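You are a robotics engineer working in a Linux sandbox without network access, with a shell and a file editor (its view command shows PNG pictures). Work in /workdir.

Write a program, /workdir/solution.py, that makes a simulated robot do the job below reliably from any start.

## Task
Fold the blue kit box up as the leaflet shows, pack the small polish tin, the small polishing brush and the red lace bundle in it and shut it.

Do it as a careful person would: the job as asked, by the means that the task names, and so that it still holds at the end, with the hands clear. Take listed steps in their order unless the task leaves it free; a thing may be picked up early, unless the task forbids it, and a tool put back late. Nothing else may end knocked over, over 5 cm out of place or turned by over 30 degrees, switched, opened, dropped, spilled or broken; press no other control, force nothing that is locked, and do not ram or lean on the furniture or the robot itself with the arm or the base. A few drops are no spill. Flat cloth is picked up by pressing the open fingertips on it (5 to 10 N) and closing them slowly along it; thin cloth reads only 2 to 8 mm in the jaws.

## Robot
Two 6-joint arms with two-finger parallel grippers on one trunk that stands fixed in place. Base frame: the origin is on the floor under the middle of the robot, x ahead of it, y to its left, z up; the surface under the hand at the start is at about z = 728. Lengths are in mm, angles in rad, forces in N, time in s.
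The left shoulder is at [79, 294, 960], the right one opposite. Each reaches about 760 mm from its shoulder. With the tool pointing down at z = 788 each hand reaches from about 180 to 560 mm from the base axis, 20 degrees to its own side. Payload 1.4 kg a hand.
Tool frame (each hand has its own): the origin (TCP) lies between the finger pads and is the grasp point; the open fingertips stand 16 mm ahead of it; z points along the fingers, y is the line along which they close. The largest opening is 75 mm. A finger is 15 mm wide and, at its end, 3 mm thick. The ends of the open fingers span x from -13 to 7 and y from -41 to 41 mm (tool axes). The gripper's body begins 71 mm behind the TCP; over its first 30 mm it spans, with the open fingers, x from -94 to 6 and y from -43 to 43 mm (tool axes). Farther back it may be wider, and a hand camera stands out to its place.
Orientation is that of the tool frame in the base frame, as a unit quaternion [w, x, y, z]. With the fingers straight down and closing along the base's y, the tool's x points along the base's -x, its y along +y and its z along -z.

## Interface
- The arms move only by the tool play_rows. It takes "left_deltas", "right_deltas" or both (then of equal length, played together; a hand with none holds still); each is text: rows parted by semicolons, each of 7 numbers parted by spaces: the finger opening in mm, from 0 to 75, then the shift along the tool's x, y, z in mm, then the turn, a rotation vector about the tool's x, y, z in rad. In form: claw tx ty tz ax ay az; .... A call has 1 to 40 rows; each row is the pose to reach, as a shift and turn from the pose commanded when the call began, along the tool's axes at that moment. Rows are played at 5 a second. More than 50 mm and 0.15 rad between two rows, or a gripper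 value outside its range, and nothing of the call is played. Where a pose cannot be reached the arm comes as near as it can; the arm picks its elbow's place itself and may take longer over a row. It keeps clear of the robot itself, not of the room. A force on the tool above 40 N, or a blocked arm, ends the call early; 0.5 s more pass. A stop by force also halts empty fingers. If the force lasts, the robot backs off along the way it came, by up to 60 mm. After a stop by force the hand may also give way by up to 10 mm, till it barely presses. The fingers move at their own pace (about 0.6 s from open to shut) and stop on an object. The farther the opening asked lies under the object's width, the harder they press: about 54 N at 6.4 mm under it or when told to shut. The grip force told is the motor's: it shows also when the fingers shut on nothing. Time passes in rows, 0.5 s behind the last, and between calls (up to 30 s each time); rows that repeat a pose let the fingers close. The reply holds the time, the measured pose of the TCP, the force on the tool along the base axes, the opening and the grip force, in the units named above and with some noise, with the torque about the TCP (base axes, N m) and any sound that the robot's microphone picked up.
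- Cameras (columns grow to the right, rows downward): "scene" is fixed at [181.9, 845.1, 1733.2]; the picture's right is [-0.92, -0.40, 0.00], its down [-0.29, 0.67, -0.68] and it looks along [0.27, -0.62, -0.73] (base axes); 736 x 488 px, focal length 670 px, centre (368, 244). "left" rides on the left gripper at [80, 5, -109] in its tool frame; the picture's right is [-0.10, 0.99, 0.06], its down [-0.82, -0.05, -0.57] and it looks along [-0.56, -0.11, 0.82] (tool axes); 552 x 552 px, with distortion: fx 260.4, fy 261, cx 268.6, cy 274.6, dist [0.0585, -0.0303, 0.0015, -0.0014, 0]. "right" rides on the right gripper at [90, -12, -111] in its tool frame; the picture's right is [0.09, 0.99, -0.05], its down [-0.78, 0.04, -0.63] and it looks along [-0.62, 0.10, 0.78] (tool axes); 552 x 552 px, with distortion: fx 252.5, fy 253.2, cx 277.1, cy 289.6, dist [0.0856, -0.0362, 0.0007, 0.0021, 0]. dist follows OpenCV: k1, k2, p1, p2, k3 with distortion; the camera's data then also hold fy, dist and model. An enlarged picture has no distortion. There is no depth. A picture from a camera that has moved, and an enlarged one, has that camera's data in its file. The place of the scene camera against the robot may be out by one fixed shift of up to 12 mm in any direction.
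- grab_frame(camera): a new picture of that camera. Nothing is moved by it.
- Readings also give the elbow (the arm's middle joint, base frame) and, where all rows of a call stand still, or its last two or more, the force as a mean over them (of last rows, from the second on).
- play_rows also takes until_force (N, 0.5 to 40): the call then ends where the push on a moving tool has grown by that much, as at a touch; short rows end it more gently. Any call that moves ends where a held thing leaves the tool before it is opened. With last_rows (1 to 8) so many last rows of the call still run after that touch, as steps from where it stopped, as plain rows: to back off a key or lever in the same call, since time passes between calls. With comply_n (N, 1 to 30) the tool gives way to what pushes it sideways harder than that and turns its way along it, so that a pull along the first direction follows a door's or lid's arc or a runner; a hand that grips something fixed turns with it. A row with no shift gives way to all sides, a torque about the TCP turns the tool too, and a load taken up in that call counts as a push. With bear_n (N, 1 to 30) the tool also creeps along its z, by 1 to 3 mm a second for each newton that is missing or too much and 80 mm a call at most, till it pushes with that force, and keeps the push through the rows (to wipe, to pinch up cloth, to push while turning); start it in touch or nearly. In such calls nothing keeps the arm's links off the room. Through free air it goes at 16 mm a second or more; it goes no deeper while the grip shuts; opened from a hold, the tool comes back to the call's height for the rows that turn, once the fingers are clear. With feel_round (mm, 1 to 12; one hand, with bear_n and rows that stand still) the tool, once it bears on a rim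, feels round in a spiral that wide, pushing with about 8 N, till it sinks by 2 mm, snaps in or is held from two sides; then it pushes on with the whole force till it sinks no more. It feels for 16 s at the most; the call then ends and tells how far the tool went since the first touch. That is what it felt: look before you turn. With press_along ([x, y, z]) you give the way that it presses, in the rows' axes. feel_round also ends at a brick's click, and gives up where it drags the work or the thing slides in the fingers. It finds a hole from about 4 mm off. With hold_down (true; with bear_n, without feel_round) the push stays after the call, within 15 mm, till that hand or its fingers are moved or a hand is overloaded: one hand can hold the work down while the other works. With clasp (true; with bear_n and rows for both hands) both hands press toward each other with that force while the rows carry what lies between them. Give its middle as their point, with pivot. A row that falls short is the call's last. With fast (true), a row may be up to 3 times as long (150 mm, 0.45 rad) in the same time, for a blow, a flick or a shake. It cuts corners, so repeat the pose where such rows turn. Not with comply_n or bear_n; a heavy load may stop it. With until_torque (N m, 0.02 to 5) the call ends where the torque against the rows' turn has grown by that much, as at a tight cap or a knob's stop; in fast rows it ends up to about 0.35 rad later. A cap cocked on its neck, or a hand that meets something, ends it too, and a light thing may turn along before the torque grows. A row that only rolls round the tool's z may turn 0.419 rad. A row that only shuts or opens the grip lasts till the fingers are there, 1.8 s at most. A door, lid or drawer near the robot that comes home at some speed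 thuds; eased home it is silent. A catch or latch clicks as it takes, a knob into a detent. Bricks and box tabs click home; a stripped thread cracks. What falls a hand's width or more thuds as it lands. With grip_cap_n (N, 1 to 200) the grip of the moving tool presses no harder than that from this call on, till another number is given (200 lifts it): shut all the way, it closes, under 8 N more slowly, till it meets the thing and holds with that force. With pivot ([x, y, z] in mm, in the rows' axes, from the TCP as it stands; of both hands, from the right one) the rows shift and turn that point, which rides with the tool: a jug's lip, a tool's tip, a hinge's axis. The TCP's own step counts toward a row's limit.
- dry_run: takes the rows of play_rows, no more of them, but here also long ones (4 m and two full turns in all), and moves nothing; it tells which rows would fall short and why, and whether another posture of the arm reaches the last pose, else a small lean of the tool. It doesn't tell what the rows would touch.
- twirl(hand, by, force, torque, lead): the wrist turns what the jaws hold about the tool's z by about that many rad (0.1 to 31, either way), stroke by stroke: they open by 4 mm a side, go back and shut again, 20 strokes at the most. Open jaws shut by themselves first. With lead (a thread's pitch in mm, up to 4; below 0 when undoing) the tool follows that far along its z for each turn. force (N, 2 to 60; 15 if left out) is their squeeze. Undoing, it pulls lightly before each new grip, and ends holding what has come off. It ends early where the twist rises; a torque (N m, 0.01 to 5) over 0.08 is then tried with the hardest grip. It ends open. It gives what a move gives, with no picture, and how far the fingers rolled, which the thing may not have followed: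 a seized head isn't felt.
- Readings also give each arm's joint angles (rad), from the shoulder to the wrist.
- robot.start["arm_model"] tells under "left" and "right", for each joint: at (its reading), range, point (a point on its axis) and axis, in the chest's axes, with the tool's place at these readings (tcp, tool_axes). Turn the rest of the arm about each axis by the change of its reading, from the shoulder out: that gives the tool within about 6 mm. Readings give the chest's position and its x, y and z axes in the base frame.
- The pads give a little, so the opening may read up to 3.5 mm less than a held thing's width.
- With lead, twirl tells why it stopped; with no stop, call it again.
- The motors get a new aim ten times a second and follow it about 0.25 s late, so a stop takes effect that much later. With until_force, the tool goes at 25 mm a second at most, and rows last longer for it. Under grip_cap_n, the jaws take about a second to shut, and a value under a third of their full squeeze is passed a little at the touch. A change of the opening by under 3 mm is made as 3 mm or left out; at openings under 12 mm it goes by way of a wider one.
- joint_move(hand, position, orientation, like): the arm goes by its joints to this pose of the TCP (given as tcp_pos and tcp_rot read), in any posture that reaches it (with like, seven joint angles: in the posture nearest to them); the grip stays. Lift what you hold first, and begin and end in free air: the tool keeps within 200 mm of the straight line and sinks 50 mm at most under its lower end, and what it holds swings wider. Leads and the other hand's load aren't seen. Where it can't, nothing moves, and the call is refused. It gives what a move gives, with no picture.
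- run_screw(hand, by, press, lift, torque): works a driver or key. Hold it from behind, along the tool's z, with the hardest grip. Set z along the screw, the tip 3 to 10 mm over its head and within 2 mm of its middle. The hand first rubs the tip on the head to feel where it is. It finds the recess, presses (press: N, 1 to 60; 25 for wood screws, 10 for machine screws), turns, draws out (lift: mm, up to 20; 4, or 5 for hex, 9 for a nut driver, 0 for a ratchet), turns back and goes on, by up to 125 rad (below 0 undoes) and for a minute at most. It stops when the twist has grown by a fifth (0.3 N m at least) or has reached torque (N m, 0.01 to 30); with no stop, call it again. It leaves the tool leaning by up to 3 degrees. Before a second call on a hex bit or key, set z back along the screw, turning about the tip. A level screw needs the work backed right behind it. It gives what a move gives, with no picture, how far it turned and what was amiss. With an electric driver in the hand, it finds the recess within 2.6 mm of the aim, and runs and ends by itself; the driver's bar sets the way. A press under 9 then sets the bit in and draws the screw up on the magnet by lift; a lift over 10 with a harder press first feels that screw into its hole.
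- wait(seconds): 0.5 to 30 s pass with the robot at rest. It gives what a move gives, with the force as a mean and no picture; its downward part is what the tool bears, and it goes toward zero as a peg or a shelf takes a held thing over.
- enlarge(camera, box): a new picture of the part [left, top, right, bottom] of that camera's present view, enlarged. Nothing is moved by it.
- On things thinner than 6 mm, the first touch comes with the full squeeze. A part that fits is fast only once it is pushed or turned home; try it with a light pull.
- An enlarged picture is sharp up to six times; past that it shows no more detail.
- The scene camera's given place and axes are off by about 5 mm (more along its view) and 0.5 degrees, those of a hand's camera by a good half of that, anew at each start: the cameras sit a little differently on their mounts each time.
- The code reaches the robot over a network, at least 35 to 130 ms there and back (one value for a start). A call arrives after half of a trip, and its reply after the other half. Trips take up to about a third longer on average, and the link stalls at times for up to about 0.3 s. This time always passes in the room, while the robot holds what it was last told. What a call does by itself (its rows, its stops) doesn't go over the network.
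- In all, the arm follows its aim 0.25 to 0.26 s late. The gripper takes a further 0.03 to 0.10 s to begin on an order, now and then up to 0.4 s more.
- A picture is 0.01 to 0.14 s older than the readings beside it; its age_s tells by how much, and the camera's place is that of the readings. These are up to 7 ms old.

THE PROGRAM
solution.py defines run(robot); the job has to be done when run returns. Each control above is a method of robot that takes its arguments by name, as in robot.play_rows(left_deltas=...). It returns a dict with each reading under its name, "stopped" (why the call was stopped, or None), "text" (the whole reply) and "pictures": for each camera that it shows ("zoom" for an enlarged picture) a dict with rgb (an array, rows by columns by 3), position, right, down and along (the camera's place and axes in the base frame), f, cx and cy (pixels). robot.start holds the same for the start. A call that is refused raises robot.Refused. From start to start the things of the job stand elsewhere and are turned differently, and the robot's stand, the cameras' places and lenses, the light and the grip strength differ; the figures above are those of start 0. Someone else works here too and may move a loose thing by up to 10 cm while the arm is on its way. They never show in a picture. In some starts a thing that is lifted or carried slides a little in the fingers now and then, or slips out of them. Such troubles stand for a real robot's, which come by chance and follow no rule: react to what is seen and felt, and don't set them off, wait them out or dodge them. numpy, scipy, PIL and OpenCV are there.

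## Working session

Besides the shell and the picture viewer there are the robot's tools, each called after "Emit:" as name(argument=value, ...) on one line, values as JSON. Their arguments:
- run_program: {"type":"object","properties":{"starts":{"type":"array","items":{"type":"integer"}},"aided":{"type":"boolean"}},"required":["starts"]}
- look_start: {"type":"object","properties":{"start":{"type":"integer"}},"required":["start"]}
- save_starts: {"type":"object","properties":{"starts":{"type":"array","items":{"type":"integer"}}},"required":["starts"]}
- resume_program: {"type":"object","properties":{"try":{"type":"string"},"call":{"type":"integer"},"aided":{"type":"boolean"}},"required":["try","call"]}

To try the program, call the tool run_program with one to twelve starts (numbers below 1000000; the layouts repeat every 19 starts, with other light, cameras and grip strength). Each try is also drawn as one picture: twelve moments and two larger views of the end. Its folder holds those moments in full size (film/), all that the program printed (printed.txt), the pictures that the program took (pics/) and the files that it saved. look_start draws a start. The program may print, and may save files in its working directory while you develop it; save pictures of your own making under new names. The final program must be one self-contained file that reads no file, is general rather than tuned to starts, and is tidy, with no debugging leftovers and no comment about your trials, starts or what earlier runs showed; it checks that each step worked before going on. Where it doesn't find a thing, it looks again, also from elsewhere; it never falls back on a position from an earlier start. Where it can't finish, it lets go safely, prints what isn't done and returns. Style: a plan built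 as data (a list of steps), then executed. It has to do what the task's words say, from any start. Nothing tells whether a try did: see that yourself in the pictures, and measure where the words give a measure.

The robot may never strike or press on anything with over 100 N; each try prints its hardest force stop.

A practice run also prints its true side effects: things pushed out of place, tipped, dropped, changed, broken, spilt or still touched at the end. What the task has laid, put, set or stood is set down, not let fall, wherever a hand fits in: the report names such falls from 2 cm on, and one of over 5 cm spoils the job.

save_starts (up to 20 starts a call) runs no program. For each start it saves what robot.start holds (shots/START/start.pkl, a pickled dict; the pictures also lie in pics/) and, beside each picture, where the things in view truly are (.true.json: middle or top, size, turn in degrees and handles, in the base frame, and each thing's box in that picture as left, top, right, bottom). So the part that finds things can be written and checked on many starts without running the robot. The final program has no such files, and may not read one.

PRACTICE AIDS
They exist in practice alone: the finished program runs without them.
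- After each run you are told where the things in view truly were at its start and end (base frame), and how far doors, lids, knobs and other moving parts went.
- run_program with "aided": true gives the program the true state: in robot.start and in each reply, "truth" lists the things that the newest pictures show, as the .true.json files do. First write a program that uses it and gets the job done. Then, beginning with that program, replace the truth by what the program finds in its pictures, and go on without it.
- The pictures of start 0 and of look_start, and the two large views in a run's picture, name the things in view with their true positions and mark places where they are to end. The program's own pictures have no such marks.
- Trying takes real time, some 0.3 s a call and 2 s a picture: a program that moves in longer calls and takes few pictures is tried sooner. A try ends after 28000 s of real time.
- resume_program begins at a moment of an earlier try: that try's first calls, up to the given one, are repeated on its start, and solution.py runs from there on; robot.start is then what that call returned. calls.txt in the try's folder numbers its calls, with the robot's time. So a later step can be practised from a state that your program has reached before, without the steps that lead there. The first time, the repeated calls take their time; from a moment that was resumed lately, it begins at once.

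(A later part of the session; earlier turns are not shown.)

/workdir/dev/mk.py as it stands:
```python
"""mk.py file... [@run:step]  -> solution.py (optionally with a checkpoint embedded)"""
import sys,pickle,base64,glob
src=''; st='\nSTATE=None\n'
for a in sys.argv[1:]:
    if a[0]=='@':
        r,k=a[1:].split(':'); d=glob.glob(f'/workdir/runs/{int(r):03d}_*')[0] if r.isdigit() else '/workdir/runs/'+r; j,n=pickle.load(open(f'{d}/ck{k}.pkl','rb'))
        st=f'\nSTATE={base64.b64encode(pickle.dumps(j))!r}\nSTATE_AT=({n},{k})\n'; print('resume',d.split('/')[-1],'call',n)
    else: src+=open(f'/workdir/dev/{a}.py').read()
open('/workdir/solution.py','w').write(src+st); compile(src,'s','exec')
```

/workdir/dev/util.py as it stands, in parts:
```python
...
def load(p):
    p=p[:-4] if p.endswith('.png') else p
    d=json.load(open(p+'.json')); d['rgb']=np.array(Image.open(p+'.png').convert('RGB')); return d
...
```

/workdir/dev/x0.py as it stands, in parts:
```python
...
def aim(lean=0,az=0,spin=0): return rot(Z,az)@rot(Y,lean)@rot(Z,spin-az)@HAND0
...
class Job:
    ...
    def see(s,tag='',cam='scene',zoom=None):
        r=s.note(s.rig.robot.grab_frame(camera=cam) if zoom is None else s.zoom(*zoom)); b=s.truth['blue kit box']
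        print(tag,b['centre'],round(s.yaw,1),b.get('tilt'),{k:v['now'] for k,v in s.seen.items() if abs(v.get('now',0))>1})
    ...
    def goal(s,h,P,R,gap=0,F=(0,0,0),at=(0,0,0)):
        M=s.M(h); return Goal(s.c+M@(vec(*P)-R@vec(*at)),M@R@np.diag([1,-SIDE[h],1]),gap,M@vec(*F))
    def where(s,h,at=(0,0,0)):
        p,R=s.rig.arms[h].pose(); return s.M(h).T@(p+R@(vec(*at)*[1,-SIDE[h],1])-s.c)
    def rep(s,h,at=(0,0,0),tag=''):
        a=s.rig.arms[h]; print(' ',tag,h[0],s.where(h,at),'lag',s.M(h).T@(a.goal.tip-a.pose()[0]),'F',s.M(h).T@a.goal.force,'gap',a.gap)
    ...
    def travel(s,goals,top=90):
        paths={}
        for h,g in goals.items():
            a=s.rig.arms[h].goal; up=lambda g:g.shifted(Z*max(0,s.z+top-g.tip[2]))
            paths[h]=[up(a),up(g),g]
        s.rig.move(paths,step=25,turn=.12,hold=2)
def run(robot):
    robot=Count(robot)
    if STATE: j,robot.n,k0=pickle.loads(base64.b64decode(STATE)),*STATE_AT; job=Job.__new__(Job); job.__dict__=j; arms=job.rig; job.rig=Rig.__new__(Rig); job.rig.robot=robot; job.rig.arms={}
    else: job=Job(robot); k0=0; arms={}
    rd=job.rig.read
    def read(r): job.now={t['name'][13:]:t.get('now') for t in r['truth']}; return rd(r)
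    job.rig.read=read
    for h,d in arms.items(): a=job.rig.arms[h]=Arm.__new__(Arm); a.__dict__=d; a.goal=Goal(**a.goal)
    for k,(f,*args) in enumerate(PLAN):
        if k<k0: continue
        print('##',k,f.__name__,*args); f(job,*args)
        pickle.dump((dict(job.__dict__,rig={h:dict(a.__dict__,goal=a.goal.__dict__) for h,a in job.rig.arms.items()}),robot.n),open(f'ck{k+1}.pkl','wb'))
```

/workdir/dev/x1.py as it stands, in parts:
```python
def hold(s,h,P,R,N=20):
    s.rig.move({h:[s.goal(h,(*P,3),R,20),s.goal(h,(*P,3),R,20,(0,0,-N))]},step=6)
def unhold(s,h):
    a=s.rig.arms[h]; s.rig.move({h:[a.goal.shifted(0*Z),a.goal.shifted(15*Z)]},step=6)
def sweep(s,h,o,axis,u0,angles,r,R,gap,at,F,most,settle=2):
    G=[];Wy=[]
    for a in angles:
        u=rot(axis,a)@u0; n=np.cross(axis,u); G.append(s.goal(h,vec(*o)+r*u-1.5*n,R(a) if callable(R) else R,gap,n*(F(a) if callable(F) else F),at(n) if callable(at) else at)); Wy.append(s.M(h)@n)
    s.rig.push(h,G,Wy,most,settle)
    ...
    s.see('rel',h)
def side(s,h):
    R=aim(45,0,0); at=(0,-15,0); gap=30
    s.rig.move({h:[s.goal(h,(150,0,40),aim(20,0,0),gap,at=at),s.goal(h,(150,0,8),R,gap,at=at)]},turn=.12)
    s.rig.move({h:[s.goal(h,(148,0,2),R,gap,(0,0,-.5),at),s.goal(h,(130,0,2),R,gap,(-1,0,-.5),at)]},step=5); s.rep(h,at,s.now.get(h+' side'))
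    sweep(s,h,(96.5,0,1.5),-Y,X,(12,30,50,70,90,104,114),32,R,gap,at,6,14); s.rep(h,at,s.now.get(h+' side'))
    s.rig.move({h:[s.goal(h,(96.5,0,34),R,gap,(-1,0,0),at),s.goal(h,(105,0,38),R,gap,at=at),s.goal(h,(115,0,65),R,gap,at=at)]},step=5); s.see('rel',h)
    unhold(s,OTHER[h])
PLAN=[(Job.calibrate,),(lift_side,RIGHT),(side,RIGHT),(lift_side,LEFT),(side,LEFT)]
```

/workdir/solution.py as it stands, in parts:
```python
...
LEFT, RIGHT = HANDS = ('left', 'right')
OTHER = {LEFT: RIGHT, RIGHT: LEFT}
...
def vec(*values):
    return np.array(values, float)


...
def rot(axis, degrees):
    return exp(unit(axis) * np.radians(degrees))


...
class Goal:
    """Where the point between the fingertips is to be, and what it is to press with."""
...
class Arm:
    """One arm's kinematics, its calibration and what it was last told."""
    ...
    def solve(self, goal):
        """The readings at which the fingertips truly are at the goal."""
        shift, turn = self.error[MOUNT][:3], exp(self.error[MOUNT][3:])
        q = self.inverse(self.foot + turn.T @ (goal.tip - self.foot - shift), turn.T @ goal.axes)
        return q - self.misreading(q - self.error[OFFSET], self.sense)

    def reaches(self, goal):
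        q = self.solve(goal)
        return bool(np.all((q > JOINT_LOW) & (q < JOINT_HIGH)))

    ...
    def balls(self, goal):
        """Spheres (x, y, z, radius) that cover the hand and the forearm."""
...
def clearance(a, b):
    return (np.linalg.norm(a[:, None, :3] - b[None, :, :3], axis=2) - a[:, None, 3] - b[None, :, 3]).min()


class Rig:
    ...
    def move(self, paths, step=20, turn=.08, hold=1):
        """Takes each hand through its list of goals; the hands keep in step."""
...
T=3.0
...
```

Emit:
resume_program(try="022_start6", call=73, aided=true)

```text
start 6: the program ran to its end; ended at 296 s after 84 calls; force stops 0; side effects: none; picture: runs/024_start6/film.png
truly, at the start (base frame, mm): blue kit box middle [394.0, 36.0, 741.0], turned -90.0 degrees; small polish tin middle [453.0, 265.0, 749.0], turned 18.0 degrees; blue kit box inside top [396.0, 36.0, 742.0], turned -90.0 degrees; small polishing brush middle [353.0, 343.0, 750.0], turned 163.0 degrees; red lace bundle middle [319.0, -270.0, 748.0], turned -14.0 degrees; blue kit box right front ear middle [302.0, -83.0, 741.0], turned to -0.0 degrees (shut 90.0, open 0.0); blue kit box wall top middle [279.0, 37.0, 741.0], turned to -0.0 degrees (shut 90.0, open 0.0); blue kit box inner wall middle [254.0, 37.0, 741.0], turned to 0.0 degrees (shut 90.0, open 0.0); blue kit box front wall middle [305.0, 36.0, 741.0], turned to -0.0 degrees (shut 90.0, open 0.0); blue kit box left front ear middle [303.0, 155.0, 741.0], turned to -0.0 degrees (shut 90.0, open 0.0); blue kit box right side middle [393.0, -83.0, 741.0], turned to 0.0 degrees (shut 90.0, open 0.0); blue kit box left side middle [395.0, 155.0, 741.0], turned to 0.0 degrees (shut 90.0, open 0.0); blue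 kit box left back ear middle [484.0, 154.0, 741.0], turned to 0.0 degrees (shut 90.0, open 0.0); blue kit box right back ear middle [482.0, -84.0, 741.0], turned to 0.0 degrees (shut 90.0, open 0.0); blue kit box back wall middle [483.0, 35.0, 741.0], turned to -0.0 degrees (shut 90.0, open 0.0); blue kit box left lid wing middle [571.0, 143.0, 741.0], turned to 0.0 degrees (shut 90.0, open 0.0)
truly, at the end (base frame, mm): blue kit box middle [396.0, 35.0, 741.0], turned -90.0 degrees; blue kit box inside top [397.0, 35.0, 742.0], turned -90.0 degrees; small polishing brush middle [353.0, 343.0, 750.0], turned 163.0 degrees; red lace bundle middle [319.0, -270.0, 748.0], turned -14.0 degrees; blue kit box left side middle [396.0, 130.0, 763.0], turned to 93.9 degrees (shut 90.0, open 0.0); blue kit box right side middle [395.0, -60.0, 763.0], turned to 93.7 degrees (shut 90.0, open 0.0); blue kit box left front ear middle [311.0, 149.0, 764.0], turned to -38.8 degrees (shut 90.0, open 0.0); blue kit box left back ear middle [480.0, 146.0, 764.0], turned to -38.8 degrees (shut 90.0, open 0.0); blue kit box front wall middle [306.0, 36.0, 741.0], turned to 0.0 degrees (shut 90.0, open 0.0); blue kit box back wall middle [485.0, 35.0, 741.0], turned to 0.0 degrees (shut 90.0, open 0.0); blue kit box right back ear middle [478.0, -76.0, 764.0], turned to -38.2 degrees (shut 90.0, open 0.0); blue kit box right front ear middle [309.0, -77.0, 764.0], turned to -38.2 degrees (shut 90.0, open 0.0); blue kit box wall top middle [280.0, 36.0, 741.0], turned to -0.0 degrees (shut 90.0, open 0.0); blue kit box inner wall middle [255.0, 37.0, 741.0], turned to -0.0 degrees (shut 90.0, open 0.0); blue kit box lid middle [569.0, 34.0, 741.0], turned to -0.0 degrees (shut 90.0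, open 0.0); blue kit box left lid wing middle [573.0, 143.0, 741.0], turned to 0.0 degrees (shut 90.0, open 0.0)
truly, parts that move: blue kit box right front ear turns from 90 (shut) to 0 (open) degrees: -0 at the start, -71.2 to -0 on the way, -38.2 at the end; blue kit box wall top turns from 90 (shut) to 0 (open) degrees: -0 at the start, -0 to -0 on the way, -0 at the end; blue kit box inner wall turns from 90 (shut) to 0 (open) degrees: 0 at the start, 0 to 0 on the way, -0 at the end; blue kit box front wall turns from 90 (shut) to 0 (open) degrees: -0 at the start, -0 to -0 on the way, 0 at the end; blue kit box left front ear turns from 90 (shut) to 0 (open) degrees: -0 at the start, -71.7 to -0 on the way, -38.8 at the end; blue kit box right side turns from 90 (shut) to 0 (open) degrees: 0 at the start, 0 to 158.5 on the way, 93.7 at the end; blue kit box left side turns from 90 (shut) to 0 (open) degrees: 0 at the start, 0 to 158.6 on the way, 93.9 at the end; blue kit box left back ear turns from 90 (shut) to 0 (open) degrees: 0 at the start, -71.6 to 0 on the way, -38.8 at the end
## 5 over right
146 5 141.9 142.5 -18.0 F [-6.1  0.1 -7.1] [70.3 -1.7 22. ] rest 84.6 -6.4
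152 5 145.9 146.6 -27.9 F [-5.   0.4 -9.2] [67.4 -0.7 20.8] rest 87.3 -13.2
158 5 148.9 158.5 -71.2 F [ -4.7   1.3 -11.2] [64.5 -2.6 14.3] rest 93.7 -38.2
## 6 over left
146 5 141.5 141.5 -14.8 F [-7.2  1.  -7.6] [71.5 -2.3 22.6] rest 84.2 -2.5
152 5 145.7 146.7 -28.0 F [ -6.3   0.4 -10. ] [69.3 -1.2 20.4] rest 87.4 -13.1
158 5 149.8 158.6 -71.7 F [ -6.5  -0.3 -11.2] [66.6 -0.1 13.9] rest 93.9 -38.8
```

```bash
cd /workdir/dev; python3 - <<'EOF'
s=open('x1.py').read()
s=s[:s.index('def side')]+'''def side(s,h):
    R=aim(45,0,0); at=(0,-15,0); gap=30
    s.rig.move({h:[s.goal(h,(150,0,40),aim(20,0,0),gap,at=at),s.goal(h,(150,0,8),R,gap,at=at)]},turn=.12)
    s.rig.move({h:[s.goal(h,(148,0,2),R,gap,(0,0,-.5),at),s.goal(h,(130,0,2),R,gap,(-1,0,-.5),at)]},step=5); s.rep(h,at,s.now.get(h+' side'))
    sweep(s,h,(96.5,0,1.5),-Y,X,(12,30,50,70,90),33,R,gap,at,5,14,0); s.rep(h,at,s.now.get(h+' side'))
    s.rig.move({h:[s.goal(h,(112,0,32),R,gap,(-1,0,0),at),s.goal(h,(128,0,22),R,gap,at=at),s.goal(h,(150,0,25),R,gap,at=at),s.goal(h,(145,0,18),R,0),s.goal(h,(130,0,18),R,0)]},step=8)
    R=lambda a:aim(np.clip(170-a,15,45),0,0)
    sweep(s,h,(96.5,0,1.5),-Y,X,[45,70,90,110,128,138,149],36,R,0,(0,1.5,0),lambda a:a/35 if a<130 else 9,12,4); s.rig.read(s.rig.robot.wait(seconds=5)); s.rep(h,tag=s.now.get(h+' side'))
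    s.rig.move({h:[s.goal(h,vec(96.5,0,1.5)+38*rot(-Y,b)@X,R(b)) for b in range(136,60,-12)]},step=5); s.see('rel',h)
    unhold(s,OTHER[h])
def lead(R,n,d):
    V=np.array([(x,y*(1.5+.2*e),-e) for e in(0,d) for x in(4,-4-.7*e) for y in(1,-1)]); v=V@R.T; k=(v@n).max()
    return R.T@(k*n)
def ears(s,h):
    o=OTHER[h]; RH=aim(22,0,10); R=aim(15,0,45); P=(55,0)
    for e,end in((-1,'front'),(1,'back')):
        g={h:s.goal(h,(125,e*100,28),R)}
        if e<0: g[o]=s.goal(o,(*P,20),RH,0)
        s.travel(g,70)
        if e<0: hold(s,o,P,RH,20,0)
        sweep(s,h,(96.5,63.2*e,28),Z*e,Y*e,(-15,10,35,60,85,110,130,146),40,R,0,lambda n:lead(R,n,15),1,4,1); s.rig.read(s.rig.robot.wait(seconds=3)); s.rep(h,tag=s.now.get(f'{h} {end} ear'))
        s.rig.move({h:[s.goal(h,vec(96.5,63.2*e,28)+42*rot(Z*e,b)@Y*e,R) for b in(115,90,70,55)]},step=8); s.see('rel',h)
    unhold(s,o)
def lift_flap(s,h,e,N=9):
    o=OTHER[h]; RH=aim(22,0,10); P=(45,35*e); at=(3*e,1.5,0); x,r=(92,75) if e<0 else (129,102); lean=35 if e<0 else 28; name='front wall' if e<0 else 'back wall'
    R=aim(lean,-90*e,0)
    s.travel({o:s.goal(o,(*P,20),RH,0),h:s.goal(h,(x+9,e*(66.5+r),25),R,0,at=at)},70)
    hold(s,o,P,RH,30,0)
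    def arc(a,F,Ft,out=0):
        u=rot(X*e,a)@Y*e; n=np.cross(X*e,u); return s.goal(h,vec(x+out-.35*F,66.5*e,1.5)+r*u-1.5*n,R,0,-F*X+Ft*n,at)
    s.rig.move({h:[arc(0,0,0,7),arc(0,0,-1,5)]},step=5)
    s.rig.move({h:[arc(0,2,-1),arc(0,4,-1.5)]},step=4); s.rig.move({h:[arc(0,N,-4)]},step=4); print(s.where(h,at),end=' ')
    for a in range(0,42,5):
        s.rig.move({h:[arc(a,N,min(a/25,1)*330/r)]},step=5,hold=0); d=s.where(h,at); print(s.now.get(name),d,end=' ')
        if d[0]<x-15: break
    else: s.rig.move({h:[arc(28,N*.7,150/r),arc(14,2,0),arc(14,0,0,12)]},step=5)
    s.see('rel',h)
def raise_flap(s,h,e):
    x,r=(92,75) if e<0 else (129,102); name='front wall' if e<0 else 'back wall'; gap=30; at=(0,-15,0); y=e*(66.5+r)
    R=(lambda a:rot(Z,35-a*.65)@aim(45,0,0)) if e<0 else (lambda a:rot(Z,-15+a*.25)@aim(50,0,0))
    s.rig.move({h:[s.goal(h,(x+25,y,40),R(0),gap,at=at),s.goal(h,(x+10,y,8),R(0),gap,at=at)]},turn=.12)
    s.rig.move({h:[s.goal(h,(x+8,y,4),R(0),gap,at=at),s.goal(h,(x-16,y,4),R(0),gap,(-1,0,0),at)]},step=5); s.rep(h,at,s.now.get(name))
    sweep(s,h,(x-16,66.5*e,1.5),X*e,Y*e,(12,25,40),r,R,gap,at,300/r,14,0); s.rep(h,at,s.now.get(name))
    s.rig.move({h:[s.goal(h,(x-16,y,20),R(0),gap,at=at),s.goal(h,(x+30,y,20),R(0),gap,at=at),s.goal(h,(x+15,y,8),R(0),0),s.goal(h,(x-14,y,8),R(0),0)]},step=8); s.rep(h,tag=s.now.get(name))
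    sweep(s,h,(x-14,66.5*e,1.5),X*e,Y*e,(20,35,50,65,80,92,98),r,R,0,(0,0,0),200/r,8,1); s.rig.read(s.rig.robot.wait(seconds=3)); s.rep(h); s.see('top',h)
    s.rig.move({h:[s.goal(h,vec(x-14,66.5*e,1.5)+r*rot(X*e,b)@Y*e,R(b)) for b in(80,60,40)]+[s.goal(h,vec(x+20,66.5*e,1.5)+r*rot(X*e,40)@Y*e,R(40))]},step=8); s.see('rel',zoom=((0,0,20),90))
PLAN=[(Job.calibrate,),(lift_side,RIGHT),(side,RIGHT),(lift_side,LEFT),(side,LEFT),(ears,RIGHT),(ears,LEFT),(lift_flap,RIGHT,-1),(raise_flap,RIGHT,-1)]
'''
s=s.replace("def hold(s,h,P,R,N=20):\n    s.rig.move({h:[s.goal(h,(*P,3),R,20),s.goal(h,(*P,3),R,20,","def hold(s,h,P,R,N=20,gap=20):\n    s.rig.move({h:[s.goal(h,(*P,3),R,gap),s.goal(h,(*P,3),R,gap,")
open('x1.py','w').write(s)
s=open('x0.py').read()
s=s.replace("""    job.rig.read=read
""","""    job.rig.read=read
    od=Arm.orders
    def orders(a,goals):
        o=job.rig.arms[OTHER[a.name]]; B=[a.balls(g) for g in goals]; bc=min(map(body_clearance,B)); tb=min((b[:,2]-b[:,3])[[0,1,2,3,4,8,9,13,14]].min() for b in B)-job.z
        bad=[g for g in goals if not a.reaches(g)]
        if bad or bc<5 or tb<20: print('  !!',a.name,'body %.0f table %.0f'%(bc,tb),np.round(a.solve(bad[-1]),2).tolist() if bad else '')
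        return od(a,goals)
    Arm.orders=orders
    pl=job.rig.play
    def play(o):
        A=job.rig.arms; c=min(clearance(*[A[h].balls(Goal(*o[h][i]) if h in o else Goal(*A[h].command,A[h].goal.gap)) for h in HANDS]) for i in range(len(next(iter(o.values())))))
        if c<0: print('  !! arms %.0f'%c)
        pl(o)
    job.rig.play=play
""")
open('x0.py','w').write(s)
EOF
cat > fake.py <<'EOF'
"""offline dry check of solution.py with an ideal robot: fake.py cx [z]"""
import sys,pickle,numpy as np,os,collections
sys.path.insert(0,'/workdir'); os.chdir('/tmp')
import solution as S
cx=float(sys.argv[1]); z=float(sys.argv[2]) if len(sys.argv)>2 else 730
st=pickle.load(open('/workdir/shots/6/start.pkl','rb'))
tr=[dict(name='blue kit box',centre=[cx,0,z+1.5],yaw=-90,foot_top_z=[z,z+3])]+[dict(name='blue kit box '+n,now=0,axis=[0,1,0]) for n in S.PANELS]
class R:
    Refused=KeyError; start=dict(st,truth=tr)
    def __init__(s):
        s.r=dict(s.start); s.a={h:S.Arm(h,st) for h in S.HANDS}
    def play_rows(s,**kw): return s.r
    wait=grab_frame=enlarge=play_rows
S.Arm.read0=S.Arm.read
def read(a,r):
    if hasattr(a,'goal'): a.joints=a.solve(a.goal); a.gap=a.goal.gap
    else: a.read0(r)
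S.Arm.read=read
def cal(s): s.scene=st['pictures']['scene']
S.PLAN[0]=(cal,)
S.print=lambda *a,**k: print(*a) if a and isinstance(a[0],str) and ('!!' in a[0] or '##' in a[0]) else 0
S.run(R())
EOF
python3 mk.py core flat x0 x1; python3 fake.py 365 | tr '\n' '|'; echo; python3 fake.py 420 | tr '\n' '|'
```

```text
## 0 cal|## 1 lift_side right|## 2 side right|## 3 lift_side left|## 4 side left|## 5 ears right|  !! right body 4 table 88 |  !! right body 4 table 88 |## 6 ears left|  !! left body 4 table 88 |  !! left body 4 table 88 |## 7 lift_flap right -1|  !! right body 38 table 11 |  !! right body 38 table 11 |  !! right body 38 table 11 |  !! right body 38 table 11 |  !! right body 39 table 14 |## 8 raise_flap right -1|  !! right body 4 table 34 |  !! right body 4 table 33 |  !! right body -11 table 37 |  !! right body -20 table 50 |  !! right body -17 table 65 |  !! right body -13 table 26 |  !! right body -14 table 31 |  !! right body -23 table 48 |  !! right body -16 table 65 |  !! right body -3 table 79 |  !! right body -14 table 68 |
## 0 cal|## 1 lift_side right|## 2 side right|## 3 lift_side left|## 4 side left|## 5 ears right|## 6 ears left|## 7 lift_flap right -1|  !! right body 89 table 11 |  !! right body 89 table 11 |  !! right body 89 table 11 |  !! right body 89 table 11 |  !! right body 90 table 14 |## 8 raise_flap right -1|
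```

```bash
cd /workdir; ls; ls dev; wc -l dev/*.py
```

```text
dev
pics
runs
shots
solution.py
start0
core.py
fake.py
flat.py
k.py
kin0.py
lib0.py
mk.py
mv1.py
old
util.py
vis0.py
x0.py
x1.py
x2.py
  266 dev/core.py
   22 dev/fake.py
   78 dev/flat.py
  205 dev/k.py
   18 dev/kin0.py
   64 dev/lib0.py
    9 dev/mk.py
   47 dev/mv1.py
   25 dev/util.py
   76 dev/vis0.py
   81 dev/x0.py
   69 dev/x1.py
   13 dev/x2.py
  973 total
```

```bash
cd /workdir/dev; cat core.py
```

```text
"""Folds a flat mailer box, packs three shoe-care things in it and shuts it."""
from dataclasses import dataclass, field, replace

import cv2
import numpy as np
from scipy.spatial.transform import Rotation

LEFT, RIGHT = HANDS = ('left', 'right')
OTHER = {LEFT: RIGHT, RIGHT: LEFT}
SIDE = {LEFT: 1.0, RIGHT: -1.0}
X, Y, Z = np.eye(3)


class Failed(Exception):
    """A step did not have the effect that it should have."""


# ---------------------------------------------------------------- geometry

def vec(*values):
    return np.array(values, float)


def unit(v):
    return np.asarray(v, float) / np.linalg.norm(v)


def exp(turn):
    return cv2.Rodrigues(np.asarray(turn, float))[0]


def log(matrix):
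    return Rotation.from_matrix(matrix).as_rotvec()


def rot(axis, degrees):
    return exp(unit(axis) * np.radians(degrees))


def wrap(degrees):
    return (degrees + 180) % 360 - 180


def limit(v, size):
    return v * min(1.0, size / (np.linalg.norm(v) + 1e-9))


# -------------------------------------------------------------------- arms

TIP = 16.0                                  # from the TCP to the fingertips
WRIST_TO_TIP = vec(44, 0, 166.3 + TIP)
DOWN = np.diag([-1.0, 1.0, -1.0])
STIFFNESS = vec(80, 80, 80, 10, 10, 10) * 1e3               # N mm / rad
FRICTION = vec([6.5, 21, 10, 13, 10, 11], [5.5, 21, 17, 13, 11, 11]) * 1e-3
JOINT_LOW = vec(-2.0, -1.5, 0.38, -1.5, -1.5, -2.02)
JOINT_HIGH = vec(2.0, 2.0, 3.0, 1.5, 1.5, 2.02)

# What parts the readings from the true pose, and the spread of each part.
OFFSET, LASH, SAG, GAIN, MOUNT, LENS = (slice(i, i + 6) for i in range(0, 36, 6))
ERROR_SPREAD = np.r_[[.03] * 6, [.001] * 6, .002, .002, .002, .015, .015, .02, [.012] * 6,
                     8, 8, 8, .008, .008, .008, 2.5, 2.5, 2.5, .005, .005, .005]
ERROR_MEAN = np.r_[[0] * 6, -.0026, -.001, 0, -.0005, -.001, -.001, [0] * 24]


@dataclass
class Goal:
    """Where the point between the fingertips is to be, and what it is to press with."""
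    tip: np.ndarray
    axes: np.ndarray
    gap: float
    force: np.ndarray = field(default_factory=lambda: np.zeros(3))

    def towards(self, other, share):
        return Goal(self.tip + (other.tip - self.tip) * share,
                    self.axes @ exp(log(self.axes.T @ other.axes) * share), other.gap,
                    self.force + (other.force - self.force) * share)

    def shifted(self, by):
        return replace(self, tip=self.tip + by, force=np.zeros(3))


class Arm:
    """One arm's kinematics, its calibration and what it was last told."""

    def __init__(self, name, reply):
        self.name, self.side = name, SIDE[name]
        self.foot = vec(60, 300 * self.side, 960)
        self.error = ERROR_MEAN.copy()
        self.friction = FRICTION.copy()
        self.sense = np.zeros(6)
        self.read(reply)
        self.command = self.forward(self.joints)
        self.goal = Goal(*self.pose(), float(np.clip(self.gap, 0, 75)))

    def read(self, reply):
        q, s = reply[self.name + '_joint angles'], self.side
        self.joints = vec(-s * q[0], q[1], q[3], q[4], s * (q[5] - np.pi / 2), s * q[6])
        self.gap = reply[self.name + '_opening']

    def chain(self, q):
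        """A point on each joint's axis, the axes, and the pose of the fingertips."""
        swing = exp(Z * q[0])
        shoulder = self.foot + swing @ vec(20, 0, 0)
        elbow = shoulder + swing @ exp(Y * q[1]) @ vec(0, 0, 264)
        cuff = elbow + swing @ exp(Y * (q[1] + q[2] - np.pi / 2)) @ vec(245, 0, 60)
        pitch = swing @ exp(Y * (q[1] + q[2] + q[3] - np.pi))
        wrist = cuff - 74 * pitch[:, 2]
        axes = pitch @ exp(X * q[4]) @ exp(Z * q[5]) @ DOWN
        return (np.array([self.foot, shoulder, elbow, cuff, wrist, wrist]),
                np.array([Z, swing[:, 1], swing[:, 1], swing[:, 1], pitch[:, 0], -axes[:, 2]]),
                wrist + axes @ WRIST_TO_TIP, axes)

    def forward(self, q):
        return self.chain(q)[2:]

    def inverse(self, tip, axes):
        wrist = tip - axes @ WRIST_TO_TIP - self.foot
        swing = np.arctan2(wrist[1], wrist[0])
        back = exp(-Z * swing)
        m = back @ axes @ DOWN
        pitch = np.arctan2(m[0, 2], m[2, 2])
        x, _, z = back @ wrist + exp(Y * pitch) @ vec(0, 0, 74) - vec(20, 0, 0)
        upper, fore = 264, np.hypot(245, 60)
        bend = np.arccos(np.clip((x * x + z * z - upper ** 2 - fore ** 2) / (2 * upper * fore), -1, 1))
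        lift = np.arctan2(x, z) - np.arctan2(fore * np.sin(bend), upper + fore * np.cos(bend))
        elbow = bend + np.arctan2(60, 245)
        return vec(swing, lift, elbow, pitch + np.pi - lift - elbow,
                   -np.arcsin(np.clip(m[1, 2], -1, 1)), np.arctan2(m[1, 0], m[1, 1]))

    def jacobian(self, q):
        points, directions, tip, _ = self.chain(q)
        return np.cross(directions, tip - points).T

    def causes(self, q, sense):
        """What each joint's misreading grows with: nothing, direction, load and angle."""
        p, directions, _, axes = self.chain(q)
        masses = [(1, 1.47, (p[1] + p[2]) / 2), (2, .98, (p[2] + p[3]) / 2), (3, .47, p[4]),
                  (4, .4, p[4]), (5, .7, p[4] + axes @ vec(10, 0, 85))]
        load = sum((np.cross(at - p, -.00981 * kg * Z) * directions).sum(1) * (np.arange(6) <= link)
                   for link, kg, at in masses)
        return np.array([np.ones(6), sense, load, q - vec(-.6 * self.side, .6, 1.6, .5, 0, 0)])

    def misreading(self, q, sense):
        return (self.causes(q, sense) * self.error[:24].reshape(4, 6)).sum(0)

    def pose(self, q=None, sense=None):
        """The true pose of the fingertips at these readings (the latest, if none are given)."""
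        q, sense = (self.joints, self.sense) if q is None else (q, sense)
        tip, axes = self.forward(q + self.misreading(q, sense))
        shift, turn = self.error[MOUNT][:3], exp(self.error[MOUNT][3:])
        return self.foot + shift + turn @ (tip - self.foot), turn @ axes

    def solve(self, goal):
        """The readings at which the fingertips truly are at the goal."""
        shift, turn = self.error[MOUNT][:3], exp(self.error[MOUNT][3:])
        q = self.inverse(self.foot + turn.T @ (goal.tip - self.foot - shift), turn.T @ goal.axes)
        return q - self.misreading(q - self.error[OFFSET], self.sense)

    def reaches(self, goal):
        q = self.solve(goal)
        return bool(np.all((q > JOINT_LOW) & (q < JOINT_HIGH)))

    def orders(self, goals):
        """Poses to command so that the soft, sticking joints follow the goals."""
        last, out = self.solve(self.goal), []
        for goal in goals:
            q = self.solve(goal)
            self.sense = np.clip(self.sense + (q - last) / .002, -1, 1)
            last = q = self.solve(goal)
            lead = (self.friction[0] * (1 + self.sense) - self.friction[1] * (1 - self.sense)) / 2
            out.append((*self.forward(q + lead + goal.force @ self.jacobian(q) / STIFFNESS), goal.gap))
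        return out

    def rows(self, orders):
        origin, axes = self.command[0] - TIP * self.command[1][:, 2], self.command[1]
        return ';'.join(' '.join(f'{v:.5f}' for v in (gap, *(tip - TIP * r[:, 2] - origin) @ axes, *log(axes.T @ r)))
                        for tip, r, gap in orders)

    def learn_friction(self):
        """After a free move: how far each joint came to rest short of its order."""
        short = (self.inverse(*self.command) - self.joints) * self.sense
        for j in np.flatnonzero(np.abs(self.sense) == 1):
            way = int(self.sense[j] < 0)
            self.friction[way, j] += .3 * np.clip(short[j] - self.friction[way, j], -.006, .006)

    def balls(self, goal):
        """Spheres (x, y, z, radius) that cover the hand and the forearm."""
        half = goal.gap / 2
        local = [(-44, 0, -131, 35), (-44, 0, -181, 36), (20, 0, -124, 12), (55, 0, -131, 12), (90, 0, -134, 24)]
        for s in (1, -1):
            local += [(-3, s * (half + 2), -8, 8), (-12, s * (half + 4), -31, 14), (-25, s * (half + 4), -61, 22),
                      (-15, s * 30, -91, 25), (-70, s * 30, -91, 25)]
        local = np.array(local)
        p = self.chain(self.inverse(goal.tip, goal.axes))[0]
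        links = [(p[3] + p[4]) / 2, *np.linspace(p[3], p[2], 7)]
        return np.r_[np.c_[local[:, :3] @ goal.axes.T + goal.tip, local[:, 3]], np.c_[links, [36] * 8]]


def body_clearance(balls):
    """The room between spheres and the plate that the arms stand on."""
    ahead, off = balls[:, 0] - 170, np.maximum(792 - balls[:, 2], balls[:, 2] - 864)
    return (np.hypot(np.maximum(ahead, 0), np.maximum(off, 0)) - balls[:, 3]).min()


def clearance(a, b):
    return (np.linalg.norm(a[:, None, :3] - b[None, :, :3], axis=2) - a[:, None, 3] - b[None, :, 3]).min()


class Rig:
    """Moves both arms in true base-frame coordinates."""

    def __init__(self, robot):
        self.robot = robot
        self.arms = {hand: Arm(hand, robot.start) for hand in HANDS}

    def read(self, reply):
        for arm in self.arms.values():
            arm.read(reply)
        return reply

    def move(self, paths, step=20, turn=.08, hold=1):
        """Takes each hand through its list of goals; the hands keep in step."""
        goals = {hand: [self.arms[hand].goal] for hand in paths}
        for i in range(max(map(len, paths.values()))):
            legs = {hand: (goals[hand][-1], path[min(i, len(path) - 1)]) for hand, path in paths.items()}
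            count = int(max(max(np.linalg.norm(b.tip - a.tip) / step, np.linalg.norm(log(a.axes.T @ b.axes)) / turn,
                                np.linalg.norm(b.force - a.force) / 2) for a, b in legs.values())) + 1
            for hand, (a, b) in legs.items():
                goals[hand] += [a.towards(b, (k + 1) / count) for k in range(count)]
        orders = {}
        for hand, path in goals.items():
            orders[hand] = self.arms[hand].orders(path[1:])
            orders[hand] += orders[hand][-1:] * hold
            self.arms[hand].goal = path[-1]
        self.play(orders)

    def play(self, orders):
        """Sends the orders, cut into rows that are short enough."""
        rows = {hand: [Goal(*self.arms[hand].command, 0)] for hand in orders}
        for row in zip(*orders.values()):
            legs = {hand: (rows[hand][-1], Goal(*order)) for hand, order in zip(orders, row)}
            count = int(max(max(np.linalg.norm(b.tip - a.tip) / 46, np.linalg.norm(log(a.axes.T @ b.axes)) / .145)
                            for a, b in legs.values())) + 1
            for hand, (a, b) in legs.items():
                rows[hand] += [a.towards(b, (k + 1) / count) for k in range(count)]
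        for first in range(1, max(map(len, rows.values())), 40):
            part = {hand: [(g.tip, g.axes, g.gap) for g in rows[hand][first:first + 40]] for hand in rows}
            reply = self.read(self.robot.play_rows(
                **{hand + '_deltas': self.arms[hand].rows(part[hand]) for hand in part}))
            for hand in part:
                self.arms[hand].command = part[hand][-1][:2]
            short = [line for line in reply['text'].split('\n') if 'out of reach' in line]
            if reply['stopped'] or short:
                raise Failed(f'a move was cut short ({reply["stopped"] or short[0]})')

    def push(self, hand, goals, ways, most, settle=2):
        """Follows the goals against a resistance along the ways, with as much force as that takes."""
        arm = self.arms[hand]
        along, across = 0.0, np.zeros(3)
        for goal, way in [*zip(goals, ways)] + [(goals[-1], ways[-1])] * settle:
            across = limit(across - way * (across @ way), 2)
            self.move({hand: [replace(goal, force=goal.force + along * way + across)]}, step=6)
            j = arm.jacobian(arm.joints)
            more = .6 * np.linalg.solve(j / STIFFNESS @ j.T, goal.tip - arm.pose()[0])
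            along = np.clip(along + more @ way, -goal.force @ way - 1, most - goal.force @ way)
            across += more
```

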